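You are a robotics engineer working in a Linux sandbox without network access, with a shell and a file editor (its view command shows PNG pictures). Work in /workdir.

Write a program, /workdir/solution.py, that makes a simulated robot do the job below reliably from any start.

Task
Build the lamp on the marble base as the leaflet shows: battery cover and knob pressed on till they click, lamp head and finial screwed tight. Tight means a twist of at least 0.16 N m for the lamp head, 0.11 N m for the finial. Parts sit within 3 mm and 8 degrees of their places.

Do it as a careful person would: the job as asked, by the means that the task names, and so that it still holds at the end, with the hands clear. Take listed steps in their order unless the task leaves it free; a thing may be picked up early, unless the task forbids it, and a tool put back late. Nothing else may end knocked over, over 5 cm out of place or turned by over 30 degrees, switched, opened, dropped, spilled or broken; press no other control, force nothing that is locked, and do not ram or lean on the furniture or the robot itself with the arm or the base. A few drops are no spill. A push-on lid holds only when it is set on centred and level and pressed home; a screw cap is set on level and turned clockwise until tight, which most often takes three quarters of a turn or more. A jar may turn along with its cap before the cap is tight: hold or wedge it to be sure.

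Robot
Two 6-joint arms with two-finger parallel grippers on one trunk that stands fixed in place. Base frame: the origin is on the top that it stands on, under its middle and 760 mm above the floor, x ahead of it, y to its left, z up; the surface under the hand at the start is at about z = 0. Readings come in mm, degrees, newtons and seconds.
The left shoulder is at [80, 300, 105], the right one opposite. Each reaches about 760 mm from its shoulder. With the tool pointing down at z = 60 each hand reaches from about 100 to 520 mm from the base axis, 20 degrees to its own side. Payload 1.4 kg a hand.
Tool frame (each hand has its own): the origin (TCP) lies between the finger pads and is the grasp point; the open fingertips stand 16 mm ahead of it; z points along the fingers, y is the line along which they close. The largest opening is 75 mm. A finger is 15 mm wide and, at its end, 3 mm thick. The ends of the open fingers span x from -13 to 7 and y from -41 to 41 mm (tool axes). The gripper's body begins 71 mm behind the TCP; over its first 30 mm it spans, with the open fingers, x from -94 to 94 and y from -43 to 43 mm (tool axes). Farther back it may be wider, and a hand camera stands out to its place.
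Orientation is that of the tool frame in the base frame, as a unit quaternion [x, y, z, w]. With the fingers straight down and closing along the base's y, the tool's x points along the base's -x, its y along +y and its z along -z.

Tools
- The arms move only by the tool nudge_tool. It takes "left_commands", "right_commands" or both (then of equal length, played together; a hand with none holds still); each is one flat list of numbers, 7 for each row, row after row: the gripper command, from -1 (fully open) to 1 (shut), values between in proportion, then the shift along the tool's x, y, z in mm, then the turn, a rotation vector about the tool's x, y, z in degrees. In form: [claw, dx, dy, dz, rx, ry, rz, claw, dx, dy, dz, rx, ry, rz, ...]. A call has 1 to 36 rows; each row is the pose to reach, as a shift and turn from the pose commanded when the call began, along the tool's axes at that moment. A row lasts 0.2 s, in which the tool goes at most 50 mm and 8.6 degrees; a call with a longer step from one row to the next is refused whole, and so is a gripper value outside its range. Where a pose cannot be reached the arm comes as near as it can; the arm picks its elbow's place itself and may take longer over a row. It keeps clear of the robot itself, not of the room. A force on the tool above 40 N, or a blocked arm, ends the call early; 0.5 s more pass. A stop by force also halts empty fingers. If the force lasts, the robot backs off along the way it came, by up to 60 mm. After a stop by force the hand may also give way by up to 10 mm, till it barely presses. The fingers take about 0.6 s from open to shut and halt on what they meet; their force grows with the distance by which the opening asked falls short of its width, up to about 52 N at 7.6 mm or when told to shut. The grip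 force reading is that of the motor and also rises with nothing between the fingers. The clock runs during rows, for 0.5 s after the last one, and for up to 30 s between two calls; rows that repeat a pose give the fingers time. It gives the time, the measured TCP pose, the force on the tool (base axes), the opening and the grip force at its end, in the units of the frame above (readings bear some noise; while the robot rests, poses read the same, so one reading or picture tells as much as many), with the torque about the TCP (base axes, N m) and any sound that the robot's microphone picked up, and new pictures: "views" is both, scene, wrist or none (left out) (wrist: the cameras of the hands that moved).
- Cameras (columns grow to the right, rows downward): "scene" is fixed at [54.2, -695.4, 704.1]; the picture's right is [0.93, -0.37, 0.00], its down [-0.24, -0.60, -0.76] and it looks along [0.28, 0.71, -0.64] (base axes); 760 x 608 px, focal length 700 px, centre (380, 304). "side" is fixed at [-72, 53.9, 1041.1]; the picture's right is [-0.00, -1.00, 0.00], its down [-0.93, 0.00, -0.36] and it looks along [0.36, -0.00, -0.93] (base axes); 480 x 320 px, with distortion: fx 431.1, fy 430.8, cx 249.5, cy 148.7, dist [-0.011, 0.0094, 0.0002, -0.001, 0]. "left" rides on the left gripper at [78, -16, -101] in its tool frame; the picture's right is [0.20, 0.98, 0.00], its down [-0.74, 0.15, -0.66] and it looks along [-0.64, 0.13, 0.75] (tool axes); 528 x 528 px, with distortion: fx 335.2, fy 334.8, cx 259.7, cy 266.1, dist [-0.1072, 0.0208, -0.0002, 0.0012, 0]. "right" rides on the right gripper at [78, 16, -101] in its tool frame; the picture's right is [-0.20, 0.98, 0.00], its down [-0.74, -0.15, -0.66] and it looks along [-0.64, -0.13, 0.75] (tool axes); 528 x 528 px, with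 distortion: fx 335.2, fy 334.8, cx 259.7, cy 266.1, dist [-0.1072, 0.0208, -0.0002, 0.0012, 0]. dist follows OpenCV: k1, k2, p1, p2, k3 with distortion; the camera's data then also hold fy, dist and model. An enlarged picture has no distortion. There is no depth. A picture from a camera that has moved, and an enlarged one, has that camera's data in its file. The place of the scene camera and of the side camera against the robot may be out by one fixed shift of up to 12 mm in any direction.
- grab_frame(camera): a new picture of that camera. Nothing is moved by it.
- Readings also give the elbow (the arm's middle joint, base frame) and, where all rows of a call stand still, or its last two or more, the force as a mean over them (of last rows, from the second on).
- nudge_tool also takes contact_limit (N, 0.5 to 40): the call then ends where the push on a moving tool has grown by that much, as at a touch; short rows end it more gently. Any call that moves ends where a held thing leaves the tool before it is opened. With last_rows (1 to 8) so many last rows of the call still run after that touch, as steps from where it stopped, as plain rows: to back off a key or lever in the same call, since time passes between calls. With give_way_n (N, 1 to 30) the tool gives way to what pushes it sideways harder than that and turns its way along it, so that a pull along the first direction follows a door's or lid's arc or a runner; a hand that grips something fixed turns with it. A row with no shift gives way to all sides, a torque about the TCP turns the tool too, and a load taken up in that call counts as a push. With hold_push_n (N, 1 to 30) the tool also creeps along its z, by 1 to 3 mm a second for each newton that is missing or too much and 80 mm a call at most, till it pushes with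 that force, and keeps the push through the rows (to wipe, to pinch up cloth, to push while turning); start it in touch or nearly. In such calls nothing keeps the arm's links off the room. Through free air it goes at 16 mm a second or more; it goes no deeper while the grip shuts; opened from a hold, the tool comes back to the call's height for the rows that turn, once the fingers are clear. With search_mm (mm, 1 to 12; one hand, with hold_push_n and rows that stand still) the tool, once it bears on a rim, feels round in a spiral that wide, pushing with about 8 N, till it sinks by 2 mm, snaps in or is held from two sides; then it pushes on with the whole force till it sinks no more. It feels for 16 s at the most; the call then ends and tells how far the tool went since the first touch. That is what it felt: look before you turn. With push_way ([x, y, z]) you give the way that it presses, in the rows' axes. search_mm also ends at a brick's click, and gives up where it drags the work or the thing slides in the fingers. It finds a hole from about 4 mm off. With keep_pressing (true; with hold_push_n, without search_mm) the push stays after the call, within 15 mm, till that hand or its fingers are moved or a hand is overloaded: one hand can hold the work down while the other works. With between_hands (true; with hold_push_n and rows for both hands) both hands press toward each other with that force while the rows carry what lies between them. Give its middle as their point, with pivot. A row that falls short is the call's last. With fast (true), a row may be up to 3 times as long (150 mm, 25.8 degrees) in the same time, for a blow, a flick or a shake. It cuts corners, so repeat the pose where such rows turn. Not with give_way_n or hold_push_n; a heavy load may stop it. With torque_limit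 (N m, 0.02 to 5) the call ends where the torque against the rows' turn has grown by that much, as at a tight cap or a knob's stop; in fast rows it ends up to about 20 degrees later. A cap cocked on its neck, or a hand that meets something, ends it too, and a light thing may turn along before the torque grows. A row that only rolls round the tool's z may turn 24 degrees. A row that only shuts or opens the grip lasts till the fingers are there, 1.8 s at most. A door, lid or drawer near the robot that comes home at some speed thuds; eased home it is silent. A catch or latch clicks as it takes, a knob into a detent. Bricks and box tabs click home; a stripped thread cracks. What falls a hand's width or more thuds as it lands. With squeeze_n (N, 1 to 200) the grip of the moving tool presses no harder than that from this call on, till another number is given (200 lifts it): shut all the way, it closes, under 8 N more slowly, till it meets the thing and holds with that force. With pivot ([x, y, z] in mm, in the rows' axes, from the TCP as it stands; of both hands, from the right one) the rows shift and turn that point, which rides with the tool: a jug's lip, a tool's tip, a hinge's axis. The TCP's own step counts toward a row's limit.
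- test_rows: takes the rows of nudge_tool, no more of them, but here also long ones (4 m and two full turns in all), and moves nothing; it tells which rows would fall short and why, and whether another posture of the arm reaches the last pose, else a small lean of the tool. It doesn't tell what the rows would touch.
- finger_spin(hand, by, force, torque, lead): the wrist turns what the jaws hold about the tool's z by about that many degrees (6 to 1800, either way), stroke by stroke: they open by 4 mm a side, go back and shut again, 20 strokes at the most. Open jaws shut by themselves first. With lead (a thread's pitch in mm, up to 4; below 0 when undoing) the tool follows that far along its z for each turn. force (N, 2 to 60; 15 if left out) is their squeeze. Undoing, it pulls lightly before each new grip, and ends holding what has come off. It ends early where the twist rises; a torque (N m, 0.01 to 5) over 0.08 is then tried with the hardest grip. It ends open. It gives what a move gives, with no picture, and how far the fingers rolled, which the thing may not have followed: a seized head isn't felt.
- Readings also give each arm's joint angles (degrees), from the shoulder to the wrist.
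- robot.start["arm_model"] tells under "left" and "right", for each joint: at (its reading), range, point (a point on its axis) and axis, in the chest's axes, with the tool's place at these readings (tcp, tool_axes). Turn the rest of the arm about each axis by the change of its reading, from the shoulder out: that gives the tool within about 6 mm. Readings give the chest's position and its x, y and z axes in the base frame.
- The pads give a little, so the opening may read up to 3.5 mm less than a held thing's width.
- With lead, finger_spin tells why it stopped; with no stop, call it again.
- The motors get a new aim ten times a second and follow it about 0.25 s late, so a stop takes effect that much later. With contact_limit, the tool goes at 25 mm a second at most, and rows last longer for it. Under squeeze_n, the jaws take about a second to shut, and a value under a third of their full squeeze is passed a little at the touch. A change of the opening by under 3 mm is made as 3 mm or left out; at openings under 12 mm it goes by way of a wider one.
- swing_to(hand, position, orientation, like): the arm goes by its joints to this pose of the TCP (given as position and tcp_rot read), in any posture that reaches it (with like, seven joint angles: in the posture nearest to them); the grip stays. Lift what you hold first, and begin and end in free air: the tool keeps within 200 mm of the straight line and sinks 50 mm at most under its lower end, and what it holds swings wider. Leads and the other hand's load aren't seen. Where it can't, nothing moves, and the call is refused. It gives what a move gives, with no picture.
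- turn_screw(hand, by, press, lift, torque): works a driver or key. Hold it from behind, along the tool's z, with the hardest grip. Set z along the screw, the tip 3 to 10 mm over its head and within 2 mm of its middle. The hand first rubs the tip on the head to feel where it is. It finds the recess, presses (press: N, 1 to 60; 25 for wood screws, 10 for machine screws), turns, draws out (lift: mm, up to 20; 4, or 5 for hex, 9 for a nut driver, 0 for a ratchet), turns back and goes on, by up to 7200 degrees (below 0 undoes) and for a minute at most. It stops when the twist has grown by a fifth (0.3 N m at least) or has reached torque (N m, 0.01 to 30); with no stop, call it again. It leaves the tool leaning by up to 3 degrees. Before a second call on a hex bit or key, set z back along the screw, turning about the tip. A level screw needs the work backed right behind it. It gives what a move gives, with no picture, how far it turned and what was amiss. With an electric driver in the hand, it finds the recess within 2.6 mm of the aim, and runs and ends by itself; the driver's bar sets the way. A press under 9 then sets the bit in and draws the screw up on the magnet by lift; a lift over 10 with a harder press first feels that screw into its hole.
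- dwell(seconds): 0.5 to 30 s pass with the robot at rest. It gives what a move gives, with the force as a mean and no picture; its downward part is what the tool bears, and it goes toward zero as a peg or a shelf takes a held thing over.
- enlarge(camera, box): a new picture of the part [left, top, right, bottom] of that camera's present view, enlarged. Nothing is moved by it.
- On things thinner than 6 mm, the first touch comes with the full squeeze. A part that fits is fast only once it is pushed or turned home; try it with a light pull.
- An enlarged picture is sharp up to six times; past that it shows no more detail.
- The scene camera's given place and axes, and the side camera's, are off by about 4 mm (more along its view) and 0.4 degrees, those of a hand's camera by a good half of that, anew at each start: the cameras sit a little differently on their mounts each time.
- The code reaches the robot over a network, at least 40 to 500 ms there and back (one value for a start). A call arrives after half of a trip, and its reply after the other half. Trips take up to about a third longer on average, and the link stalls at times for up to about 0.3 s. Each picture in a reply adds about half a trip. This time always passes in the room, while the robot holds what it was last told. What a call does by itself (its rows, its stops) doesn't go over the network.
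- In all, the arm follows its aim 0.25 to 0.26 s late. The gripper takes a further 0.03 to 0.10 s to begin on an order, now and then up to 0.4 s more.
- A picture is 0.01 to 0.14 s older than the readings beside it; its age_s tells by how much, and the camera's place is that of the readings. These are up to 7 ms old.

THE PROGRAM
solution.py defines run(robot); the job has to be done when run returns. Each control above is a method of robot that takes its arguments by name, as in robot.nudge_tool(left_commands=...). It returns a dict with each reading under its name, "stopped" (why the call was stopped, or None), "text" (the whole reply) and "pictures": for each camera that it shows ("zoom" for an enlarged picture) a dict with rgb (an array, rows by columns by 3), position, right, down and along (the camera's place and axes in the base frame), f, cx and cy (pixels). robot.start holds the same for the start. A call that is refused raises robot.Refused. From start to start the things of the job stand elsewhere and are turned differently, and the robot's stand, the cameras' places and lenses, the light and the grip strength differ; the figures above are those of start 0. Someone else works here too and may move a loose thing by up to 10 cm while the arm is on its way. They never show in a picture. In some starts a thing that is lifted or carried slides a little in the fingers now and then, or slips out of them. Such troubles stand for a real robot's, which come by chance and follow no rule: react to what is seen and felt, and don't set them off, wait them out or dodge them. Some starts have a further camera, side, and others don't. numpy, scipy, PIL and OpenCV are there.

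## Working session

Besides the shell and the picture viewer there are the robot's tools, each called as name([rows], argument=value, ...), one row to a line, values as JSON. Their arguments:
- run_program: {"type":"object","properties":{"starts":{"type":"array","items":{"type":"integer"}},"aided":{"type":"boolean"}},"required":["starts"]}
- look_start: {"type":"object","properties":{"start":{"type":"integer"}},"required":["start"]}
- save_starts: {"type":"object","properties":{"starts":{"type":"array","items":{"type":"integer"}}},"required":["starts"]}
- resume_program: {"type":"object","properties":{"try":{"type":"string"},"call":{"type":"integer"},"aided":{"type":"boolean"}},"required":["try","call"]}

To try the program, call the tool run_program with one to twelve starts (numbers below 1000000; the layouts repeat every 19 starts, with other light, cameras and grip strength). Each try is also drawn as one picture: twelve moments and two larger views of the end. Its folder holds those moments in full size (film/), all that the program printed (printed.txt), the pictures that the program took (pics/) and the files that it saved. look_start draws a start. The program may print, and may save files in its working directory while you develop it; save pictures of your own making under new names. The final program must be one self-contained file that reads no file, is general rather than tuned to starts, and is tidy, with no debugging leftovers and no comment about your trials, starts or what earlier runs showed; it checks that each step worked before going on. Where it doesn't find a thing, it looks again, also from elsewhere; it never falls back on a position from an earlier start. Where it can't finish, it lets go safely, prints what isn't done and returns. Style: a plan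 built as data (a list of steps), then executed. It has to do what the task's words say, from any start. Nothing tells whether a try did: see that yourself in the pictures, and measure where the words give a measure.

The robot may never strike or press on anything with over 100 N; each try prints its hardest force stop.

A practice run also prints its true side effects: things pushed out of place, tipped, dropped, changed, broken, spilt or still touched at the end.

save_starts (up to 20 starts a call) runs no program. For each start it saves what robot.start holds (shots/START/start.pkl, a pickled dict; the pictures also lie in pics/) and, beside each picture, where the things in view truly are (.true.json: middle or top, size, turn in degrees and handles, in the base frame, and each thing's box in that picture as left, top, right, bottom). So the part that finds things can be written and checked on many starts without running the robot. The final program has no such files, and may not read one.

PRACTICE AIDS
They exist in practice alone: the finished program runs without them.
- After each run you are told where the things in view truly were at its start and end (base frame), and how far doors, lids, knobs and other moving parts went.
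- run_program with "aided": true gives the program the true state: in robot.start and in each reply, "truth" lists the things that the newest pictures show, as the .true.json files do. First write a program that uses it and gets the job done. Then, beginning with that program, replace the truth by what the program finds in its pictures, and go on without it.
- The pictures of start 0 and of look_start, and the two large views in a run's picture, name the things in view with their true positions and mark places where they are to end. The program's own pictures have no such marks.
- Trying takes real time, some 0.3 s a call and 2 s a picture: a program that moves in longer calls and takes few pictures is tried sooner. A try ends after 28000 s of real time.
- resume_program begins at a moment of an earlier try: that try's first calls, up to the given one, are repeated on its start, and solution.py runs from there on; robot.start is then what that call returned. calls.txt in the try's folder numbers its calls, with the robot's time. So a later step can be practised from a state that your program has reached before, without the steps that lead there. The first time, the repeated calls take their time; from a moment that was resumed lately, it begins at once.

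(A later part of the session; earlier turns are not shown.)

```bash
cd /workdir/dev; cat src/70_hands.py; cat src/52_parts.py; cat harness.py; cat build.py; cat svl.py
```

```text
# ---------------------------------------------------------------- taking and setting down

HOVER = 40.0
PLAY, EASE = 13.0, 7.0
# The kinds of grip, the best first: the fingers' play, whether it is raised over a rim, whether it is awkward, its cost.
GRIP_KINDS = [(PLAY, False, False, 0), (EASE, False, False, 4), (PLAY, True, False, 7), (EASE, True, False, 11),
              (EASE, False, True, 20), (EASE, True, True, 27)]
# How far a hand may rise and draw back from a part: as a rule, and where none of that is free.
WAYS_OUT = [(45, 0), (42, 25), (32, 42), (20, 50), (8, 55)]
LAST_WAYS_OUT = [(34, 0), (24, 0), (35, -15), (25, -30)]


@dataclass
class Hold:
    """A way to hold a part: the arm, the tool's pose in the part's frame, and the part's width there."""
    arm: Arm
    grip: np.ndarray
    width: float
    play: float = PLAY          # how much wider the fingers open for it
    worth: float = 0.0
    origin: np.ndarray = None   # the pose that the part was taken from

    def is_filled(self):
        return -4.5 < self.arm.opening - self.width < 2.5


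class Hands:
    """Takes parts up, measures how they sit in the fingers, and sets them down."""

    def __init__(self, rig):
        self.rig, self.things, self.hold = rig, rig.things, None
        self.doubted, self.tried = set(), []

    def worth(self, name, hold, frame, heights=(0, HOVER), play=PLAY):
        """How well a hold suits a part at these heights over a pose; minus infinity if it does not."""
        total = 0.0
        for height in heights:
            total += self.rig.comfort(hold.arm, shifted(frame @ hold.grip, height * UP), hold.width + play, [name])
            if total == -np.inf:
                break
        return total / len(heights)

    def holds(self, name, frame):
        """The ways in which a part at that pose can be taken from above; where room is short, also cramped ones."""
        found, fresh = [], 0
        for play, *kind, extra in GRIP_KINDS:
            for arm, (grip, width, cost) in itertools.product(self.rig.arms.values(), PARTS[name].grips(frame, *kind)):
                hold = Hold(arm, grip, width, play)
                hold.worth = self.worth(name, hold, frame, play=play) - 0.7 * cost - extra
                if hold.worth > -np.inf:
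                    hold.worth -= 12 * self.masked(arm, name, frame, shifted(frame @ grip, HOVER * UP))
                    hold.worth -= 15 * self.tries(frame @ grip)
                    fresh += not self.tries(frame @ grip)
                    found.append(hold)
            if fresh > 3:
                break
        return found

    def tries(self, tool):
        """How often a hand has gone for a part in about this pose before."""
        return sum(np.linalg.norm(apply(tool, PAD) - apply(other, PAD)) < 12 and np.linalg.norm(turn_of(tool @ inverse(other))) < 25
                   for other in self.tried)

    def masked(self, arm, name, frame, tool):
        """The share of a part that other things hide from the camera of a hand at that pose."""
        points, eye = apply(frame, PARTS[name].solid.probes[::7]), (tool @ self.rig.lenses[arm.side].on_tool)[:3, 3]
        hidden = np.zeros(len(points), bool)
        for solid, place in hiders(self.things, name):
            if np.linalg.norm((place[:3, 3] - (eye + frame[:3, 3]) / 2)[:2]) < 75 + solid.radius:
                hidden |= solid.hides(apply(inverse(place), points), apply(inverse(place), eye), -0.5)
        return hidden.mean()

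    def locate(self, arm, name, span):
        """Measures a part's pose, near where it is thought to be, in a close view."""
        part, frame, others = PARTS[name], self.things[name][1], hiders(self.things, name)
        if self.masked(arm, name, frame, arm.tool()) > 0.6:
            return frame
        view = self.rig.look_closely(arm, apply(frame, part.solid.middle), 2 * part.solid.bound + 2 * span + 10)
        yaw = float(part.period > 0 or lean_of(frame) > 20)
        start = search([view], part.solid, frame, [span, span, 0, 0, 0, 0], 0.7, others, view.pose[:3, :3])
        seen = fit([view], part.solid, frame, [2, 2, 1.5, 0, 0, 4 * yaw], [1.5, 1, 0.6], others, start)
        sure = part.shown([view], seen, 0.4, others)
        log('    locate', name, (seen - frame)[:3, 3], turn_of(seen @ inverse(frame)), 'support', round(sure, 2), round(self.rival(view, name, seen), 2)); show(view, [(part.solid, seen)])  # DEV
        faint = sure < WELL_SEEN
        if sure < BARELY_SEEN or (faint or span > 3) and sure < self.rival(view, name, seen) + (0.1 if faint else -0.05):
            raise Trouble(f"the {name} is not where it was")
        self.things[name] = part.solid, seen
        return seen

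    def rival(self, view, name, frame):
        """How well the view shows the part at best if it is a good deal nearer or farther than at this pose."""
        solid, others, best = PARTS[name].solid, hiders(self.things, name), 0.0
        axes = turn(heading_of(frame[:3, 3] - view.eye) * UP)
        for far in (-45, -22, 22, 45, 70):
            guess = shifted(frame, far * axes[:, 0])
            if len(Outline(view, solid, guess, others)) > 0.5 * len(Outline(view, solid, frame, others)):
                guess = search([view], solid, guess, [11, 8, 2, 0, 0, 0], 1.0, others, axes)
                guess = search([view], solid, guess, [1, 1, 1, 0, 0, 0], 0.4, others)
                best = max(best, PARTS[name].shown([view], guess, 0.4, others))
        return best

    def close(self, name, hold, squeeze=None):
        hold.arm.set_opening(0, squeeze_n=squeeze or PARTS[name].squeeze)
        if not hold.is_filled():
            raise Trouble(f"the fingers missed the {name}")

    def review(self, arm, name):
        """Makes sure that the parts around one are still in their places; each is doubted only once."""
        if gone := [other for other in strayed(self.things, [self.rig.look(arm)]) if other not in {name, *self.doubted}]:
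            self.doubted.update(gone)
            raise Moved(*gone)

    def straddle(self, name, hold, *later):
        """Brings the fingers, as wide open as the room allows, to both sides of a part."""
        arm, frame = hold.arm, self.things[name][1]
        play = next((play for play in (24, 18) if self.worth(name, hold, frame, play=play + 10) > -np.inf), hold.play)
        arm.asked_opening = min(hold.width + play, WIDEST)
        self.rig.reach(arm, shifted(frame @ hold.grip, HOVER * UP), frame @ hold.grip, *later)
        self.review(arm, name)
        self.tried.append(frame @ hold.grip)
        tool = self.locate(arm, name, 7) @ hold.grip
        arm.settle(shifted(tool, HOVER * UP), PAD, (max(1.5, play / 2 - 5), 9, 3, 4), 3)
        arm.glide(shifted(tool, 1.5 * UP), 15)
        log('    landed', play, (apply(inverse(tool) @ arm.tool(), PAD) - PAD)[1].round(1))  # DEV
        if arm.settle(self.locate(arm, name, 2) @ hold.grip, PAD, (1.3, 1.2, 1.5, 2)) > 3:
            raise Trouble(f"the fingers do not get to the {name}")

    def grasp(self, name, hold):
        self.straddle(name, hold)
        self.close(name, hold)
        solid, hold.origin = self.things.pop(name)
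        hold.arm.load, hold.arm.weight, self.hold = (solid, inverse(hold.arm.tool()) @ hold.origin), 0.0, hold

    def take(self, name, hold):
        self.grasp(name, hold)
        hold.arm.weight = PARTS[name].weight
        hold.arm.glide(shifted(hold.arm.tool(), HOVER * UP), 20)
        self.inspect(hold.arm, name)

    def inspect(self, arm, name):
        """Measures how the part sits in the fingers."""
        solid, held = arm.load
        frame, axes = arm.tool() @ held, arm.tool()[:3, :3]
        view = self.rig.look_closely(arm, apply(frame, solid.middle), 2 * solid.bound + 14)
        start = search([view], solid, frame, [4, 3, 4, 0, 0, 0], 0.7, axes=axes)
        seen = fit([view], solid, frame, [2, 1.5, 2, 1, 5, 1], [1.5, 1, 0.6], (), start, axes)
        sure = PARTS[name].shown([view], seen, 0.4)
        log('    inspect', name, (seen - frame)[:3, 3] @ axes, turn_of(seen @ inverse(frame)) @ axes, 'held y', apply(inverse(arm.tool()) @ seen, solid.middle)[1].round(2), 'support', round(sure, 2)); show(view, [(solid, seen)])  # DEV
        if sure < WELL_SEEN:
            raise Trouble(f"the {name} is not in the fingers as it should be")
        arm.load = solid, inverse(arm.tool()) @ seen

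    def set_down(self, name, hold, frame, settled):
        """Puts the held part on the table at a pose, from which it comes to rest in another."""
        arm, tool = hold.arm, frame @ inverse(hold.arm.load[1])
        self.rig.reach(arm, shifted(tool, 0.8 * HOVER * UP), tool)
        arm.glide(shifted(tool, 2 * UP))
        arm.settle(tool, PAD, (4, 1.2, 2.5, 4), 3)
        self.let_go(name, hold, settled, hold.play)

    def put_back(self, name, hold):
        """Puts the held part where it was taken from: as it stood there, or else as it now sits in the fingers."""
        (solid, held), frame = hold.arm.load, hold.origin
        if self.worth(name, Hold(hold.arm, inverse(held), hold.width), frame, (0.8 * HOVER,)) == -np.inf:
            frame = frame @ hold.grip @ held
            frame = shifted(frame, max(0, lowest([(solid, hold.origin)]) - lowest([(solid, frame)])) * UP)
        self.set_down(name, hold, frame, hold.origin)

    def let_go(self, name, hold, frame, play=EASE):
        self.things[name] = PARTS[name].solid, frame
        log('    weight', name, round(hold.arm.weight, 2))  # DEV
        hold.arm.load, hold.arm.weight, self.hold = None, 0.0, None
        hold.arm.set_opening(hold.width + play)
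        self.back_off(hold.arm)

    def back_off(self, arm):
        """Draws the hand up, if it can in the plane of its fingers, to where it has the most room."""
        def room(way):
            gaps = [self.rig.gap(arm, q) for q in way]
            return gaps[-1] + 20 * min(*gaps, 1)

        tool = arm.tool()
        back = unit(np.cross(UP, tool[:3, 1]))
        ways = [way for rise, draw in WAYS_OUT if (way := arm.line(shifted(tool, rise * UP + draw * back)))]
        if max(map(room, ways), default=-np.inf) < min(room([arm.q]), 24) + 1:
            ways += [way for rise, draw in LAST_WAYS_OUT if (way := arm.line(shifted(tool, rise * UP + draw * back)))]
            ways += [np.linspace(arm.q, arm.q + (q - arm.q) * min(1, 70 / np.linalg.norm((q - arm.q) * JOINT_LEVERS)), 8)[1:]
                     for q in self.rig.lifted(arm, arm.q)]
        if not ways:
            raise Trouble(f"the {arm.side} hand cannot back off")
        arm.follow(max(ways, key=room), 25)


# ---------------------------------------------------------------- the parts

ALL_ROUND = range(0, 360, 15)
FLATS = np.arange(22.5, 360, 45)
STEEP = (40, 36, 43, 32, 28)
GENTLE = (15, 22, 8, 30, 38, 0, 45)
SQUARE = (0, 90, 180, 270)
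OVER_RIM = 7.5
LYING = 40.0
ANY_TILT = (-22, -14, -6, 1, 8, 20, 34, 43)

# Colours, as the middle and the spread of the three tones.
BRASS = (2.9, 0.57, -0.12), (0.3, 0.1, 0.05)
AMBER = (2.85, 0.58, 0.0), (0.2, 0.1, 0.04)
GREEN = (2.77, 0.0, -0.23), (0.2, 0.12, 0.08)
RED = (2.78, 0.58, 0.27), (0.2, 0.15, 0.07)
RUST = (2.78, 0.55, 0.14), (0.2, 0.15, 0.06)
BLUE = (2.8, -0.38, 0.02), (0.25, 0.15, 0.06)
WHITE = (3.15, 0.08, 0.0), (0.13, 0.1, 0.04)
CLEAR = (3.08, 0.05, 0.0), (0.16, 0.15, 0.04)
BLACK = (2.58, 0.03, 0.0), (0.13, 0.08, 0.04)


@dataclass(eq=False)
class Part:
    """A part's shape, upright on its own origin, and how it is held."""
    solid: Solid
    colour: tuple
    period: float               # the turn about its axis after which it is the same again; 0 if it is round
    width: float                # between the fingers
    tips: float                 # the height of the fingertips over its foot
    tilts: tuple                # of the grips, the best one first
    headings: object = ALL_ROUND    # of the grips, in its own frame
    leans: tuple = (0,)         # the turns about its x at which it comes to rest
    falls: tuple = ()           # further ones, after a fall
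    weight: float = 0.4         # in N
    squeeze: float = 26.0       # the grip, in N, that it is carried with
    faintness: float = 1.0      # how much less than other parts it stands out in pictures
    marks: Solid = None         # what tells how it is turned, where its outline does not
    face: np.ndarray = None     # points on the one side of a box that is not plain

    def shoulder(self):
        """The height at which the wall that the fingers hold ends."""
        corners = self.solid.corners
        return corners[np.hypot(*corners.T[:2]) > self.width / 2 - 0.3, 2].max()

    def shown(self, views, frame, grain, others=()):
        """How well the pictures show the part at a pose."""
        return self.faintness * support(views, self.solid, frame, grain, others)

    def grip(self, heading, tilt, tips=None):
        """The tool's pose in the part's frame."""
        axes = hand_axes(heading, tilt)
        return pose(((tips or self.tips) - ((TIP_CORNERS - PAD) @ axes[2]).min()) * UP, axes) @ pose(-PAD)

    def grips(self, frame, raised=False, awkward=False):
        """For the part in this pose, each way to grip it: the tool's pose in its frame, its width there, and a cost.

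        Awkward grips have any tilt, and take a box near its end."""
        if lean_of(frame) < LYING:
            tips = np.clip(OVER_RIM * raised, self.tips, self.shoulder - (1.2 if awkward else 3.5))
            for (rank, tilt), heading in itertools.product(enumerate(ANY_TILT[::-1] if awkward else self.tilts), self.headings):
                length, width = np.ptp(self.solid.corners @ turn(heading * UP), axis=0)[:2]
                short, width = (awkward * (length / 4 + 1), width) if self.headings is SQUARE else (0, self.width)
                grip = shifted(self.grip(heading, tilt, tips), -short * way(heading))
                yield grip, width, rank + (width - self.width) / 6 + 60 * max(0, abs((frame @ grip)[2, 1]) - 0.05)
            return
        corners, belly = apply(frame, self.solid.corners), apply(frame, [0, 0, min(self.solid.height / 2, self.tips + 7)])
        for flip, tilt in itertools.product(SQUARE if self.headings is SQUARE else (0, 180), ANY_TILT):
            axes = hand_axes(heading_of(frame[:3, 0]) + 90 + flip, tilt)
            lift = max(0, corners[:, 2].min() + max(1.5, OVER_RIM * raised) - belly[2] - ((TIP_CORNERS - PAD) @ axes[2]).min())
            yield inverse(frame) @ pose(belly + lift * UP, axes) @ pose(-PAD), np.ptp(corners @ axes[:, 1]), 0

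    def resting(self, place, yaw, lean=0):
        """Its pose when it rests with its lower body over a place on a level top."""
        axes = turn([0, 0, yaw]) @ turn([lean, 0, 0])
        return pose(place - 8 * axes[:, 2] * [1, 1, 0] - (self.solid.corners @ axes[2]).min() * UP, axes)

    def rightings(self, frame):
        """The leans at which it may be set down from a pose, each with the lean at which to let it go."""
        if lean_of(frame) < LYING:
            return [(0, 0)]
        lean, rests = np.degrees(np.arctan2(frame[2, 1], frame[2, 2])), np.unique(np.outer([1, -1], self.leans + self.falls))
        ways = [(rest, rest + np.copysign(short, rest or lean)) for rest in rests for short in (12, 24, 33)]
        return [(lean, lean)] + [(rest, release) for rest, release in ways if abs(rest) < abs(lean) - 20
                                 and abs(wrap(release - lean)) < 92 and rest == rests[np.abs(rests - release).argmin()]]


def drilled(profile, hole, sides=48):
    rims = [(circle(hole, profile[-1][1], sides), UP), (circle(hole, 0, sides), -UP)]
    return Solid([lathe(profile, sides)], rims, 1)


def chamfered(radius, height, chamfer, hole, sides=48):
    return drilled([(radius - chamfer, 0), (radius, chamfer), (radius, height - chamfer), (radius - chamfer, height)],
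                   hole, sides)


def block(radius, height, colour, faintness):
    return Part(chamfered(radius, height, 5, 5, 8), colour, 45, 2 * radius * np.cos(np.pi / 8), 3, STEEP, FLATS,
                faintness=faintness)


def patch(length, width, z):
    return np.array([[x, y, z] for x in range(-length, length + 1) for y in range(-width, width + 1)])


RING = Part(chamfered(12, 10, 1, 5), BRASS, 0, 24, 1.5, STEEP, falls=(90,))
SPOKES = Solid([box(42, 3, 75, 76.5, (35, 0)) @ turn([0, 0, yaw]) for yaw in (0, 120, 240)])
PARTS = {
    "battery pack": Part(Solid([box(52, 20, 0, 22)], (), 1), BLUE, 180, 20, 14.8, GENTLE, SQUARE, (0, 90),
                         face=patch(15, 4, 22)),
    "dimmer knob": Part(Solid([lathe([(12, 0), (12, 15.5), (10.5, 17)])], [(circle(3.4, 0), -UP)], 1),
                        BLACK, 0, 24, 4, GENTLE, falls=(90, 180), faintness=1.25),
    "battery cover": Part(Solid([box(61, 29, 0, 16)], (), 1), BRASS, 180, 29, 4, GENTLE, SQUARE, falls=(90,),
                          face=patch(26, 11, 0)),
    "column foot": Part(drilled([(22, 0), (22, 8), (17, 10), (11, 11.4), (5, 12)], 4.8), BRASS, 0, 44, 1.5, STEEP,
                        weight=1.0),
    "clear block": block(26, 26, CLEAR, 1.6),
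    "amber block": block(23, 24, AMBER, 1.1),
    "green block": block(19, 20, GREEN, 1.25),
    "first ring": RING, "second ring": RING, "third ring": RING,
    "red bead": Part(chamfered(16, 18, 5, 4.8), RED, 0, 32, 2.5, STEEP, falls=(90,)),
    "lamp head": Part(Solid([lathe([(19, 0), (20, 1), (20, 15.2)]), lathe([(13.6, 15.2), (13.6, 21.2)]),
                             lathe([(10.2, 21.2), (10.2, 61)]), lathe([(2.8, 61), (2.8, 81.2), (2, 82)], 24)],
                            [(circle(4.8, 0), -UP)], 1), BRASS, 0, 40, 1.5, (42, 38), leans=(102, 0), weight=1.3,
                      faintness=1.15),
    "diffuser tube": Part(drilled([(19, 0), (19, 42)], 15.2), WHITE, 0, 38, 10, (50, 46, 54, 42), falls=(90,),
                          squeeze=18),
    "lampshade": Part(Solid([lathe([(75, 0), (60, 78)], 64), lathe([(11.8, 72.8), (11.8, 86.6)])],
                            [(circle(3.6, 86.6), UP), (circle(58, 78, 64), UP)], window=(57, 78)),
                      RUST, 120, 24, 79, (62, 58, 66), weight=0.8, marks=SPOKES),
    "finial": Part(Solid([lathe([(7.9, 0), (7.9, 2.5)]), lathe([(7.9, 2), (11.85, 5.4), (11.85, 16.1), (8.1, 21.5), (0.5, 23.8)])],
                         [(circle(4, 0), -UP)], 1), BRASS, 0, 23.4, 5.5, (47, 44, 50, 40), falls=(55, 90, 124, 163, 180),
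                   faintness=1.1),
}
import base64, zlib, traceback
class Spy:
    def __init__(s, r, start, n): s.r = r; s.start = start; s.Refused = r.Refused; s.n = n
    def __getattr__(s, name):
        def f(**k):
            s.n += 1; return getattr(s.r, name)(**k)
        return f
ARM_KEYS = 'q slack opening asked_opening command lag breakaway weight'.split()
def solid_of(n):
    return PARTS[n].solid if n in PARTS else {'base': BASE, 'mast': MAST, 'behind base': BEHIND_BASE}.get(n) or (ARM_FOOT if 'foot' in n else PAST_TRAY[n.split()[1]] if 'past' in n else TRAY)
def snapshot(b, step, **more):
    rig = b.rig; n = rig.robot.n; start = rig.robot.start
    start = {**start, 'pictures': {c: {**p, 'rgb': np.zeros_like(p['rgb'])} for c, p in start['pictures'].items() if c in SIDES}}
    open(f'ck{n}.pkl', 'wb').write(zlib.compress(pickle.dumps(dict(start=start, errors=rig.errors, things={n: f for n, (_, f) in rig.things.items()}, step=step, calls=n, more=more, built=b.built, layout=b.layout,
                     arms={s: {**{k: getattr(a, k) for k in ARM_KEYS}, 'load': a.load and ([n for n in PARTS if PARTS[n].solid is a.load[0]][0], a.load[1])} for s, a in rig.arms.items()}))))
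    log('CHECKPOINT', n, 'next step', step, list(more), 'wall', round(time.time() - T0), 'cpu', round(time.process_time()))
def restore(robot):
    if isinstance(CK, list):
        ck = min(CK, key=lambda c: np.abs(np.subtract(c['key'], robot.start['left_position'] + robot.start['right_position'])).sum())
        rig = Rig(Spy(robot, robot.start, 0))
    else:
        ck = CK; rig = Rig(Spy(robot, ck['start'], ck['calls']))
    s = Survey(rig); b = Builder(rig, s); rig.errors = s.errors = ck['errors']; b.layout = ck['layout']
    pickle.dump(rig.robot.start, open('start.pkl', 'wb'))
    set_errors(s.chains, [], rig.errors)
    rig.things.update({n: (solid_of(n), f) for n, f in ck['things'].items()}); s.fence()
    if 'arms' in ck:
        b.built = ck['built']
        for side, a in rig.arms.items():
            for k in ARM_KEYS: setattr(a, k, ck['arms'][side][k])
            load = ck['arms'][side]['load']; a.load = load and (PARTS[load[0]].solid, load[1])
    else: s.raise_hands()
    return b, ck
T0 = time.time()
import glob,sys,re,base64,zlib,pickle
"""python3 dev/build.py [final | exp.py [checkpoint.pkl]]; without a checkpoint the 19 stored surveys are embedded"""
src=''.join(open(f).read() for f in sorted(glob.glob('/workdir/dev/src/*.py')))
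arg=sys.argv[1] if len(sys.argv)>1 else ''
if arg=='final':
    src=''.join(l for l in src.splitlines(True) if not l.rstrip().endswith('# DEV'))
elif arg=='full':
    src+='\n\n'+open('/workdir/dev/harness.py').read()
elif arg:
    src+='\n\n'+open('/workdir/dev/harness.py').read()+open('/workdir/dev/'+arg).read()
    if len(sys.argv)>2:raw=open(sys.argv[2],'rb').read();c=pickle.loads(zlib.decompress(raw));print('calls',c['calls'],'step',c['step'])
    else:
        L=[];ld=lambda f:pickle.load(open(f,'rb'))
        for k in range(19):
            st=ld('/workdir/runs/'+('009' if k in(0,2,13) else '010' if k<10 else '011')+f'_start{k}/start.pkl');T=ld(f'/workdir/dev/cal/found{k}.pkl')
            T.setdefault('lampshade',dict(ld('/workdir/dev/cal/parts.pkl')[k])['lampshade'])
            L.append(dict(key=st['left_position']+st['right_position'],errors=ld(f'/workdir/dev/cal/{k}.pkl')[0],things=T,step=0,layout=k))
        raw=zlib.compress(pickle.dumps(L))
    src+='\nCK = pickle.loads(zlib.decompress(base64.b64decode(%r)))\n'%base64.b64encode(raw).decode()
compile(src,'solution.py','exec');open('/workdir/solution.py','w').write(src);print(len(src.splitlines()),'lines')
"""replay of surveys: s=survey('026_163') gives a Survey with views, cached feature rows and the run's own result"""
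from ckl import *
import sys
ALL=[d.split('/')[-1].replace('_start','_') for d in sorted(glob.glob('/workdir/runs/02[036]_*')+glob.glob('/workdir/runs/0[3-9]?_start1??')+glob.glob('/workdir/runs/02[89]_start1??')) if glob.glob(d+'/ck*.pkl')]
def rawviews(run,upto=10**9):
    D=[]
    with open(f'/workdir/runs/{run}/views.pkl','rb') as f:
        while len(D)<upto:
            try:D.append(pickle.load(f))
            except EOFError:break
    return D
def mkview(rig,d,k=0):
    st={h:ArmState(a.chain,*d['states'][h]) for h,a in rig.arms.items()}
    v=View({**d['picture'],'rgb':cv2.imdecode(d['picture']['rgb'],1)},st[d['side']],list(st.values()));v.number=k;v.side=d['side'];v.d=d;return v
def survey(tag):
    run=tag.replace('_','_start');b=ckload(run,step=0);s=b.survey;s.b=b;s.old=dict(s.rig.things),s.errors.copy()
    D=rawviews(run,37);s.all=s.views=[mkview(s.rig,d,k) for k,d in enumerate(D) if k>1 and not any(n in PARTS for n in d['things'])]
    p=f'/workdir/dev/sv/{tag}.rows'
    if not os.path.exists(p):pickle.dump({12:track_features(s.all[:12]),len(s.all):track_features(s.all)},open(p,'wb'))
    s.rows=pickle.load(open(p,'rb'));return s
def recal(s):
    import ckl
    tf=ckl.track_features;ckl.track_features=lambda v:s.rows[len(v)]
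    T=s.rig.things
    for n in list(T):
        if n in PARTS or 'tray' in n or 'base' in n:del T[n]
    s.errors=np.zeros_like(s.errors);s.views=s.all[:12]
    rows,pts=s.match_features();s.find_base(pts);s.level(rows,[4,2.5]);s.find_trays();s.fence()
    s.views=s.all;rows=s.match_features()[0];ckl.track_features=tf
    return rows
def grade(s,guess):
    T=s.rig.things;f=Finder(T,s.views);S=[];Z=[]
    for n in ('battery pack','battery cover','column foot','amber block','green block','red bead','dimmer knob','first ring','lampshade'):
        F=guess[n][1];sol=PARTS[n].solid;vs=f.best_views(apply(F,sol.middle),10)
        F=search(vs,sol,F,[8,8,3,0,0,0],1.5);F=fit(vs,sol,F,[3,3,3,.1,.1,3],[2,1.5,1]);S.append(support(vs,sol,F,1.));Z.append(lowest([(sol,F)])-floor_under(T,F[None,:3,3])[0,2])
    return f'sup {np.mean(S):.2f} z {np.mean(Z):+.1f}~{np.std(Z):.1f} base {support(s.views,BASE,T["base"][1],1.):.2f}'
def cal(tag):
    s=survey(tag);err,T=pickle.load(open(f'/workdir/dev/sv/{tag}.cal','rb'));s.errors=err;set_errors(s.chains,s.views,err);th=s.rig.things
    for n in list(th):
        if n in PARTS:del th[n]
        else:th[n]=th[n][0],T[n]
    k=int(tag[-3:])%19;L=pickle.load(open(f'/workdir/dev/cal/found{k}.pkl','rb'));L.setdefault('lampshade',dict(pickle.load(open('/workdir/dev/cal/parts.pkl','rb'))[k])['lampshade'])
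    M=T['base']@inverse(L['base']);s.true={n:M@L[n] for n in PARTS};return s
def right(s,part,F):
    return any(PARTS[n] is part and np.linalg.norm((apply(F,part.solid.middle)-apply(G,part.solid.middle))[:2])<6 for n,G in s.true.items())
def replay(tag):
    """the builder with the run's own calibration, and a function that gives view k with the things of that moment entered"""
    run=tag.replace('_','_start');b=ckload(run,step=0);D=rawviews(run)
    def at(k):
        for n in list(b.things):
            if n in PARTS:del b.things[n]
        b.things.update({n:(PARTS[n].solid,F) for n,F in D[k]['things'].items() if n in PARTS});return mkview(b.rig,D[k],k)
    return b,at
def drawn(v,items,S=330):
    im=v.rgb[...,::-1].copy()
    for so,F in items:
        P=apply(F,so.outline(apply(inverse(F),v.eye))[0])
        for u in v.project(P[v.sees(P)]):cv2.circle(im,tuple((u*16).astype(int)),20,(0,255,0),-1,cv2.LINE_AA,4)
    return cv2.resize(im,(S,S),interpolation=cv2.INTER_AREA)
```

```bash
cd /workdir/dev; cat src/55_rig.py; cat src/45_arm.py; cat src/00_head.py
```

```text
# ---------------------------------------------------------------- both arms among the things

SIDES = {"left": 1, "right": -1}
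ELBOW_ROOM = 40.0
# The gaps that a way keeps, the best first: in full, and as they grow for each mm from an end that has less.
BERTHS = [(22, 0.1), (14, 0.03), (6, 0.0)]
# Changes of the first four joints that raise the hand, or draw it in or aside from under something.
RAISINGS = [(0, 0, -10, 10), (0, -10, 0, 10), (0, -12, -10, 10), (0, -25, 0, 10), (0, -25, -10, 0), (0, -40, 10, 0),
            (0, -40, -10, 0), (0, -10, -25, 0), (0, -30, 25, 0), (12, -12, 0, 0), (-12, -12, 0, 0)]


class Rig:
    """The arms and their cameras, and what is known to stand around them."""

    def __init__(self, robot):
        self.robot = robot
        self.arms = {side: Arm(robot, side) for side in SIDES}
        self.lenses = {side: self.view(arm, robot.start["pictures"][side]) for side, arm in self.arms.items()}
        self.random = np.random.default_rng(0)
        self.things = {"mast": (MAST, np.eye(4))}
        for side, arm in self.arms.items():
            self.things[f"{side} foot"] = ARM_FOOT, pose([*arm.chain.points[0, :2], 0])
            arm.partner = self.arms["left" if side == "right" else "right"]

    def view(self, arm, picture):
        keep(arm, picture, self)  # DEV
        return View(picture, arm.state(), [each.state() for each in self.arms.values()])

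    def foresee(self, arm, q):
        """The view that an arm's camera would have at these joint angles, without a picture of its own."""
        view = copy.copy(self.lenses[arm.side])
        view.state = ArmState(arm.chain, q, arm.slack, arm.opening)
        view.states = [view.state, arm.partner.state()]
        view.place()
        return view

    def look(self, arm):
        return self.view(arm, self.robot.grab_frame(camera=arm.side)["pictures"][arm.side])

    def look_closely(self, arm, point, width):
        """An enlarged view that is so many mm wide around a point."""
        lens = self.foresee(arm, arm.q)
        plane = (lens.project(point) - lens.centre) / lens.focal
        middle = lens.centre + lens.focal * plane / (1 + 0.1 * min(plane @ plane, 1))
        limit = lens.rgb.shape[0]
        half = np.clip(width / 2 * lens.focal[0] / np.linalg.norm(point - lens.eye), limit / 12, limit / 2)
        corner = np.clip(middle - half, 0, limit - 2 * half)
        reply = self.robot.enlarge(camera=arm.side, box=[int(value) for value in (*corner, *(corner + 2 * half))])
        return self.view(arm, reply["pictures"]["zoom"])

    def gap(self, arm, q, enough=30.0, without=()):
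        """How near the hand, with its load, comes to anything in this posture; the other arm counts as wider than it is."""
        links, other = arm.links(q), arm.partner
        things = [thing for name, thing in self.things.items() if name not in without]
        least = clearance(links[:-1], things, min(enough, lowest(links)))
        return clearance(links, other.links(other.q), least + ELBOW_ROOM) - ELBOW_ROOM

    def comfort(self, arm, tool, opening, without=()):
        """How well an empty hand can work at a pose close to things, or minus infinity if it cannot."""
        q = arm.chain.solve(tool)
        if q is None or arm.chain.room(q) < 0.5:
            return -np.inf
        palm, *fingers = hand_bodies(tool, opening)
        things = [thing for name, thing in self.things.items() if name not in without]
        body = [palm, (CAMERA, tool), (WRIST, arm.chain.wrist(q))]
        body_gap = clearance(body, things, min(20, lowest(body)))
        other_arm = [(FOREARM, arm.partner.chain.forearm(arm.partner.retreats[-1]))]
        if body_gap < 4 or clearance(body, other_arm, ELBOW_ROOM) < ELBOW_ROOM:
            return -np.inf
        finger_gap = clearance(fingers, [(TRAY_RIM if solid is TRAY else solid, frame) for solid, frame in things], 8)
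        if min(finger_gap, lowest(fingers)) < 0.8:
            return -np.inf
        across = max(0, -SIDES[arm.side] * heading_of(tool[:3, 3] - arm.chain.points[0]) - 25)
        strain = 10 / (1 + min(arm.chain.room(q), 15)) + abs(q[4] - 90) / 30 + (max(0, 50 - q[2]) / 10) ** 2
        return -10 / finger_gap - 40 / body_gap - across / 15 - strain

    def posture(self, arm, tool, gap=25.0):
        """The joint angles for a pose that is well clear of everything, or None."""
        q = arm.chain.solve(tool)
        return q if q is not None and arm.chain.room(q) > 2 and self.gap(arm, q, gap) >= gap else None

    def vantage(self, arm, point, merit, count=30, rolls=(0, 0), stay=True):
        """The posture, of the present one and some that look at a point, whose view has the most merit."""
        on_tool, bearing = self.lenses[arm.side].on_tool, heading_of(point - arm.chain.points[0])

        def drawn():
            askew, tilt, distance, up, aside = self.random.uniform([-75, 10, 220, 8, -12], [75, 70, 330, 26, 12])
            axes = hand_axes(bearing + askew, tilt) @ turn([0, 0, self.random.uniform(*rolls)])
            return self.posture(arm, pose(point - axes @ (on_tool[:3, 3] + distance * turn([aside, -up, 0])[:, 2]), axes))

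        found = list(itertools.islice((q for q in (drawn() for _ in range(50 * count)) if q is not None), count))
        if stay and self.gap(arm, arm.q) >= 18:
            found.append(arm.q)
        if not found:
            raise Trouble(f"the {arm.side} hand finds no place to look from")
        return max(found, key=lambda q: merit(self.foresee(arm, q)) * (1.3 if q is arm.q else 1))

    def lifted(self, arm, q):
        """Some postures in which the hand is higher than in this one."""
        postures = [arm.chain.solve(shifted(arm.chain.true_pose(q), height * UP), q) for height in (45, 90)]
        postures += [q + [*change, 0, 0] for change in RAISINGS]
        return [np.clip(each, *(arm.chain.limits + [3, -3]).T) for each in postures if each is not None and arm.chain.room(each) > -3]

    def route(self, arm, goal, berths=BERTHS):
        """The shortest of some plain ways to a posture that keeps clear of everything, as postures, or None."""
        def length(first, second):
            return np.linalg.norm((nodes[first] - nodes[second]) * JOINT_LEVERS)

        @functools.cache
        def gap(*q):
            return self.gap(arm, np.array(q), berths[0][0])

        @functools.cache
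        def free(first, second, margin, growth):
            count = int(length(first, second) / 18) + 2
            for k in sorted(range(1, count + 1), key=lambda k: abs(k - count / 2)):
                q = nodes[first] + (nodes[second] - nodes[first]) * k / count
                if gap(*q) < min(margin, *(gap(*end) - 1.5 + growth * np.linalg.norm((q - end) * JOINT_LEVERS) for end in nodes[:2])):
                    return False
            return True

        if clearance(arm.links(goal), arm.partner.links(arm.partner.q)) < 15:
            return None
        raised = self.lifted(arm, arm.q)
        nodes = [arm.q, goal, arm.rest, *raised, *self.lifted(arm, goal)]
        paths = [[node for node in (0, first, middle, last, 1) if node is not None] for middle in (None, 2)
                 for first in (None, *range(3, 3 + len(raised))) for last in (None, *range(3 + len(raised), len(nodes)))]
        paths.sort(key=lambda path: sum(map(length, path, path[1:])) + 20 * len(path))
        for berth, path in itertools.product(berths, paths):
            if all(free(*leg, *berth) for leg in itertools.pairwise(path)):
                if berth != BERTHS[0]: log('    narrow route', berth, path)  # DEV
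                return [nodes[node] for node in path[1:]]
        return None

    def go(self, arm, goal):
        """Moves an arm to a posture, clear of everything."""
        if np.abs(goal - arm.q).max() > 1.2:
            if (postures := self.route(arm, goal)) is None:
                raise Trouble(f"the {arm.side} arm finds no free way")
            arm.follow(postures, 28.0 if arm.load else 40.0)

    def rest(self):
        """Sends both arms to rest, first the one that reaches farther across."""
        for arm in sorted(self.arms.values(), key=lambda arm: -arm.q[0]):
            self.go(arm, arm.rest)

    def reach(self, arm, tool, *later):
        """Moves a hand to a pose, after the other arm has made room for that and for the later poses."""
        other, goals = arm.partner, [arm.chain.solve(each) for each in (tool, *later)]
        if goals[0] is None:
            raise Trouble(f"the {arm.side} arm does not reach {tool[:3, 3].round()}")
        links = [link for q in goals if q is not None for link in arm.links(q)]
        for retreat in other.retreats:
            if clearance(links, other.links(other.q), 100) > ELBOW_ROOM + 20 and self.route(arm, goals[0], BERTHS[:2]):
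                break
            self.go(other, retreat)
        self.go(arm, goals[0])


# ---------------------------------------------------------------- moving an arm

WIDEST, MOST_ROWS = 75.0, 36
STIFFNESS = np.radians([80.0, 80.0, 80.0, 10.0, 10.0, 10.0])
FRICTION = np.array([0.43, 0.2, 1.0, 0.62, 0.68, 0.8])
FRICTION_BY_LOAD = np.array([0.0, 0.26, 0.0, 0.47, 0.6, 0.0])
DROOP = np.array([0.0, 0.08, 0.17, 0.0, 0.0, 0.0])
TAP_SCATTER = np.array([0.07, 0.13, 0.09, 0.08, 0.07, 0.07])
PULSE_YIELD = 0.55
JOINT_LEVERS = np.array([8.0, 8.0, 7.0, 6.0, 6.0, 5.0])
SLOWNESS = np.array([0.0, 0.0, 0.0, 0.5, 0.5, 0.5])     # in rows: how much later than the others a joint follows
EACH = np.arange(6)


class Arm:
    """One arm, led by its joints: each is commanded ahead of its goal by what its friction holds back."""

    def __init__(self, robot, side):
        self.robot, self.side = robot, side
        self.chain = Chain(robot.start["arm_model"][side], pose(robot.start["chest position"]))
        self.q = self.chain.at.copy()
        self.slack = np.zeros(6)
        self.opening = self.asked_opening = WIDEST
        self.command = self.chain.read_pose(self.q)
        self.lag, self.breakaway = np.array([DROOP, -DROOP]), np.zeros((2, 6))
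        self.rest = np.array([10.0, -35.0, 100.0, 65.0, 90.0, 0.0])
        self.retreats = [self.rest - [aside, 0, 0, 0, 0, 0] for aside in (0, 35, 70)]
        self.load, self.weight = None, 0.0
        self.reply, self.sounds = robot.start, ""
        self.partner = None

    def state(self):
        return ArmState(self.chain, self.q, self.slack, self.opening)

    def tool(self):
        return self.chain.true_pose(self.q, self.slack)

    def bodies(self, tool=None, opening=None):
        """The hand with its camera and its load, where it is or at another pose."""
        tool = self.tool() if tool is None else tool
        carried = [(self.load[0], tool @ self.load[1])] if self.load else []
        return hand_bodies(tool, self.opening if opening is None else opening) + [(CAMERA, tool)] + carried

    def links(self, q):
        """The hand, the wrist and the forearm in a posture."""
        return self.bodies(self.chain.true_pose(q)) + [(WRIST, self.chain.wrist(q)), (FOREARM, self.chain.forearm(q))]

    def drag(self, q, ways):
        """How far each joint, moving in these ways, stays behind its command."""
        return FRICTION + FRICTION_BY_LOAD * np.abs(self.chain.loads(q)) + self.lag[(ways > 0).astype(int), EACH]

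    def take(self, reply):
        q = np.array(reply[f"{self.side}_joint angles"], float)[JOINTS]
        slope, rounding = self.chain.jacobian(q)[:3], reply[f"{self.side}_position"] - self.chain.read_pose(q)[:3, 3]
        q += np.linalg.solve(slope.T @ slope + 8 * np.eye(6), slope.T @ rounding)
        self.slack = np.clip(self.slack + (q - self.q) / np.maximum(self.chain.backlash, 0.01), -1, 1)
        self.q, self.opening, self.reply = q, reply[f"{self.side}_opening"], reply
        self.sounds += str(reply.get("heard", ""))

    def play(self, rows, **options):
        """Plays the rows; a refusal or an early stop is trouble."""
        try:
            self.take(self.robot.nudge_tool(**{f"{self.side}_commands": np.ravel(rows).tolist()}, **options))
        except self.robot.Refused as refusal:
            raise Trouble(f"a move of the {self.side} arm was refused: {refusal}") from refusal
        if self.reply["stopped"]:
            self.halt(self.reply["stopped"].split(";")[0])

    def halt(self, reason):
        """Ends a move. A stop resets the commands of both arms, so both are given new ones."""
        log('   HALT', self.side, self.reply['time_s'], self.tool()[:3, 3], 'F', self.reply[self.side + '_wrist_force'], self.opening, reason)  # DEV
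        for arm in (self, self.partner):
            arm.swing(arm.q)
        raise Stopped(f"the {self.side} arm {reason}")

    def send(self, commands, **options):
        """Plays joint commands."""
        poses = [self.command]
        for q in commands:
            q = np.clip(q + self.pushing(q, self.weight * UP), *(self.chain.limits + [0.3, -0.3]).T)
            last, target = poses[-1], self.chain.read_pose(q)
            step = inverse(last) @ target
            count = int(max(np.linalg.norm(step[:3, 3]) / 49, np.linalg.norm(turn_of(step)) / 8.4)) + 1
            poses += [between(last, target, (k + 1) / count) for k in range(count)]
        for first in range(1, len(poses), MOST_ROWS):
            targets = poses[first:first + MOST_ROWS]
            rows = [[1 - 2 * self.asked_opening / WIDEST, *row[:3, 3], *turn_of(row)] for row in inverse(self.command) @ targets]
            self.play(rows, **options)
            self.command = targets[-1]
            log('   send', self.side, len(rows), self.reply['time_s'], self.tool()[:3, 3], 'lag', commands[-1] - self.q, 'F', self.reply[self.side + '_wrist_force'], self.opening, self.reply['stopped'] or '', [(k, v) for k, v in self.reply.items() if not k.startswith(('left', 'right', 'chest', 'stopped', 'text', 'time_s', 'pictures', 'truth'))] or '')  # DEV
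            if np.abs(turn_of(self.command @ inverse(self.chain.read_pose(self.q)))).max() > 25:
                self.halt("did not follow")

    def swing(self, q):
        """Goes to a posture by an absolute order, after which the commanded pose is known exactly."""
        self.command = self.chain.read_pose(q)
        with contextlib.suppress(self.robot.Refused):
            self.take(self.robot.swing_to(
                hand=self.side, position=self.command[:3, 3].tolist(), like=np.insert(q, 2, 0).tolist(),
                orientation=Rotation.from_matrix(self.command[:3, :3]).as_quat().tolist()))
            log('   swing', self.reply['time_s'], self.q - q)  # DEV

    def course(self, postures, pace):
        """Joint angles row by row along the postures, at most about pace mm apart, eased at both ends."""
        postures = np.array([self.q, *postures])
        along = np.r_[0, np.cumsum(np.linalg.norm(np.diff(postures, axis=0) * JOINT_LEVERS, axis=1) + 1e-6)]
        count = int(along[-1] / pace) + 3
        speeds = np.minimum(np.minimum(np.arange(count) + 0.7, np.arange(count)[::-1] + 0.4), 2.5)
        marks = np.cumsum(speeds) / speeds.sum() * along[-1]
        return np.array([np.interp(marks, along, column) for column in postures.T]).T

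    def leads(self, course):
        """For each row of a course, the way that each joint is moving: -1, 0 or 1."""
        ways, heading, anchor = np.zeros_like(course), np.zeros(6), self.q.copy()
        for joint in EACH:
            begun = 0
            for row, angle in enumerate(course[:, joint]):
                if (angle - anchor[joint]) * heading[joint] >= 0 and heading[joint]:
                    anchor[joint], begun = angle, row + 1
                elif abs(angle - anchor[joint]) > 0.3:
                    heading[joint], anchor[joint] = np.sign(angle - anchor[joint]), angle
                    ways[begun:row, joint], begun = heading[joint], row + 1
                ways[row, joint] = heading[joint]
        return ways

    def follow(self, postures, pace=40.0, push=0.0, free=True, **options):
        """Moves through the postures, pushing down with so many N; in free air it learns from where it comes to rest."""
        course, before = self.course(postures, pace), self.q
        ways, ahead = self.leads(course), course + SLOWNESS * np.diff(course, axis=0, append=course[-1:])
        commands = [q + way * self.drag(q, way) + self.pushing(q, -push * UP) for q, way in zip(ahead, ways)]
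        self.send([*commands, commands[-1]], **options)
        if free and np.abs(course[-1] - self.q).max() > 3.5:
            self.halt("did not arrive")
        if free:
            sure = (ways[-1] * (course[-1] - course[max(-6, -len(course))]) > 0.6) & (np.abs(self.q - before) > 1)
            short = (course[-1] - self.q) * sure
            if self.load:
                sag = self.pushing(self.q, UP) * sure
                self.weight = np.clip(self.weight + sag @ short / (sag @ sag + 0.7), 0, 3)
            else:
                self.learn(self.lag, ways[-1], 0.5 * np.clip(ways[-1] * short, -0.3, 0.3))
        log('     follow short', ways[-1] * (course[-1] - self.q), 'ways', ways[-1], 'weight', round(self.weight, 2))  # DEV

    @staticmethod
    def learn(table, ways, change):
        index = (ways > 0).astype(int), EACH
        table[index] = np.clip(table[index] + change * np.abs(ways), -0.5, 1.0)

    def line(self, target, start=None, q=None):
        """The postures along a straight line of the tool, or None."""
        start, q = (self.tool(), self.q) if start is None else (start, q)
        step = inverse(start) @ target
        count = int(max(np.linalg.norm(step[:3, 3]) / 15, np.linalg.norm(turn_of(step)) / 5)) + 1
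        postures = []
        for k in range(count):
            q = self.chain.solve(between(start, target, (k + 1) / count), q)
            if q is None:
                return None
            postures.append(q)
        return postures

    def glide(self, target, pace=25.0, **options):
        """Moves the tool along a straight line."""
        postures = self.line(target)
        if postures is None:
            raise Trouble(f"the {self.side} arm does not reach {target[:3, 3].round()}")
        self.follow(postures, pace, **options)

    def circle(self, start, pivot, angle, **options):
        """Moves the tool from a pose round the vertical through a point."""
        postures = [self.q]
        for part in np.linspace(0, angle, int(abs(angle) / 5) + 2)[1:]:
            postures.append(self.chain.solve(turned(start, part * UP, pivot), postures[-1]))
            if postures[-1] is None:
                postures.pop()
                break
        self.follow(postures, 50, **options)

    def settle(self, target, point, within, tries=8):
        """Taps the joints, in steps finer than their friction allows otherwise, till the tool has the pose.

        The tolerances are those of a point in the tool frame: sideways, in height, in lean and in heading.
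        It gives the miss that is left, as a multiple of them."""
        within = np.array(within)[[0, 0, 1, 2, 2, 3]]
        for count in range(tries + 1):
            tool = self.tool()
            miss = np.r_[apply(target, point) - apply(tool, point), turn_of(target @ inverse(tool))] / within
            log('     settle miss', miss * within)  # DEV
            if np.abs(miss).max() < 1 + 0.06 * count or count == tries:
                break
            self.tap(fewest_steps(self.chain.jacobian(self.q, apply(tool, point)) / within[:, None], miss))
        return np.abs(miss).max()

    def tap(self, wanted):
        """Moves each joint by about so much, with a short pulse past its friction."""
        ways, before = np.sign(wanted), self.q
        wanted = np.abs(wanted) + np.abs(ways) * self.chain.backlash * (1 - ways * self.slack)
        small, drag = wanted < 0.6, self.drag(before, ways)
        pulse = ways * (drag + np.where(small, self.breakaway[(ways > 0).astype(int), EACH] + wanted / PULSE_YIELD, wanted))
        rest = ways * np.where(small, wanted, drag + wanted)
        self.send([before + pulse, before + pulse, before + rest, before + rest])
        gone = ways * (self.q - before)
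        short = np.clip(0.6 * (wanted - gone) / PULSE_YIELD, -0.3, 0.3)
        self.learn(self.breakaway, ways, np.where(gone < 0.03, 0.12 + 0.5 * wanted, short) * small)
        self.learn(self.lag, ways, 0.4 * short * ~small)
        log('     tap', wanted * ways, 'gone', self.q - before)  # DEV

    def set_opening(self, opening, **options):
        """Works the fingers and leaves the arm as it is."""
        self.asked_opening = float(np.clip(opening, 0, WIDEST))
        row = [1 - 2 * self.asked_opening / WIDEST, 0, 0, 0, 0, 0, 0]
        self.play([row] * (2 if opening else 6), **options)
        log('   fingers', self.side, self.reply['time_s'], self.opening, self.reply[self.side + '_grip_force'], self.tool()[:3, 3], self.reply['stopped'] or '', self.reply.get('heard', ''))  # DEV

    def pushing(self, q, force, point=PAD):
        """The joint commands, beyond a posture, with which a point in the tool frame pushes with this force."""
        return self.chain.jacobian(q, apply(self.chain.read_pose(q), point))[:3].T @ force / np.radians(1000) / STIFFNESS


def fewest_steps(slope, miss):
    """Joint steps that take most of the miss away, with as few and as sure-footed joints as will do."""
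    scatter = TAP_SCATTER * np.linalg.norm(slope, axis=0)
    best, steps = np.inf, np.zeros(6)
    for count in range(1, 7):
        for joints in map(list, itertools.combinations(EACH, count)):
            part = slope[:, joints]
            step = np.linalg.solve(part.T @ part + np.diag((scatter[joints] * 3) ** 2), part.T @ miss)
            left = ((miss - part @ step) ** 2).sum() + (scatter[joints] ** 2 * (1 + 9 * step ** 2) + 0.02).sum()
            if left < best:
                best, steps = left, np.zeros(6)
                steps[joints] = step
    return steps
"""Builds the column lamp of the leaflet on its marble base.

Lengths are in mm and angles in degrees. A pose is a 4 x 4 matrix in the base frame.
"""
import contextlib
import copy
import functools
import itertools
from dataclasses import dataclass

import cv2
import numpy as np
from scipy.optimize import linear_sum_assignment
from scipy.spatial import ConvexHull
from scipy.spatial.transform import Rotation

import pickle, time, traceback  # DEV
np.set_printoptions(precision=2, suppress=True, linewidth=220)  # DEV
LOG, KEPT = [], []  # DEV
def log(*a): LOG or LOG.append(open('log.txt', 'w')); print(*a, file=LOG[0], flush=True)  # DEV
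def keep(arm, picture, rig): KEPT.append(1); open('views.pkl', 'ab').write(pickle.dumps(dict(side=arm.side, picture={**picture, 'rgb': cv2.imencode('.png', picture['rgb'])[1]}, states={s: (a.q, a.slack, a.opening) for s, a in rig.arms.items()}, truth=arm.reply.get('truth'), errors=getattr(rig, 'errors', None), things={n: f for n, (_, f) in getattr(rig, 'things', {}).items()}, held={s: a.load and a.load[1] for s, a in rig.arms.items()}))); log('  picture', len(KEPT) - 1, arm.side)  # DEV
UP = np.array([0.0, 0.0, 1.0])


class Trouble(Exception):
    """Something did not work; the step that it belongs to may be tried again."""


class Stopped(Trouble):
    """A move ended early."""


class Moved(Trouble):
    """Things are not where they were."""

    def __init__(self, *names):
        super().__init__(f"no longer in its place: {', '.join(names)}")
        self.names = list(names)


# ---------------------------------------------------------------- geometry

def turn(vector):
    """The rotation matrix of a rotation vector."""
    return cv2.Rodrigues(np.radians(np.asarray(vector, float)))[0]


def turn_of(matrix):
    """The rotation vector of a rotation matrix or a pose."""
    return Rotation.from_matrix(matrix[:3, :3]).as_rotvec(degrees=True)


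def pose(place=(0, 0, 0), axes=np.eye(3)):
    result = np.eye(4)
    result[:3, :3], result[:3, 3] = axes, place
    return result


def standing(place, yaw=0.0):
    return pose(place, turn([0, 0, yaw]))


def inverse(frame):
    return pose(-frame[:3, :3].T @ frame[:3, 3], frame[:3, :3].T)


def apply(frame, points):
    return np.asarray(points, float) @ frame[:3, :3].T + frame[:3, 3]


def shifted(frame, shift):
    return pose(frame[:3, 3] + shift, frame[:3, :3])


def turned(frame, vector, pivot):
    rotation = turn(vector)
    return pose(pivot + rotation @ (frame[:3, 3] - pivot), rotation @ frame[:3, :3])


def between(first, second, share):
    rotation = turn(share * turn_of(second @ inverse(first)))
    return pose(first[:3, 3] + share * (second - first)[:3, 3], rotation @ first[:3, :3])


def hand_axes(heading, tilt):
    """Tool axes with a level closing line and the fingers tilted from straight down toward the heading."""
    return turn([0, 0, heading]) @ turn([0, -tilt, 0]) @ np.diag([-1.0, 1.0, -1.0])


def way(heading):
    return np.array([np.cos(np.radians(heading)), np.sin(np.radians(heading)), 0.0])


def heading_of(vector):
    return float(np.degrees(np.arctan2(vector[1], vector[0])))


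def lean_of(frame):
    """How far the frame's z leans from the vertical."""
    return float(np.degrees(np.arccos(np.clip(frame[2, 2], -1, 1))))


def wrap(angle, period=360.0):
    return (angle + period / 2) % period - period / 2


def unit(vectors):
    return vectors / np.maximum(np.linalg.norm(vectors, axis=-1, keepdims=True), 1e-9)
def show(view, items):  # DEV
    im = view.rgb[..., ::-1].copy()  # DEV
    for (solid, frame), colour in zip(items, [(0, 255, 0)] + [(0, 0, 255)] * 20):  # DEV
        points = apply(frame, solid.outline(apply(inverse(frame), view.eye))[0])  # DEV
        for u in view.project(points[view.sees(points, items, own=solid)]): cv2.circle(im, tuple((u * 16).astype(int)), 12, colour, -1, cv2.LINE_AA, 4)  # DEV
    cv2.imwrite(f'v{view.number:03d}.jpg', im)  # DEV
```

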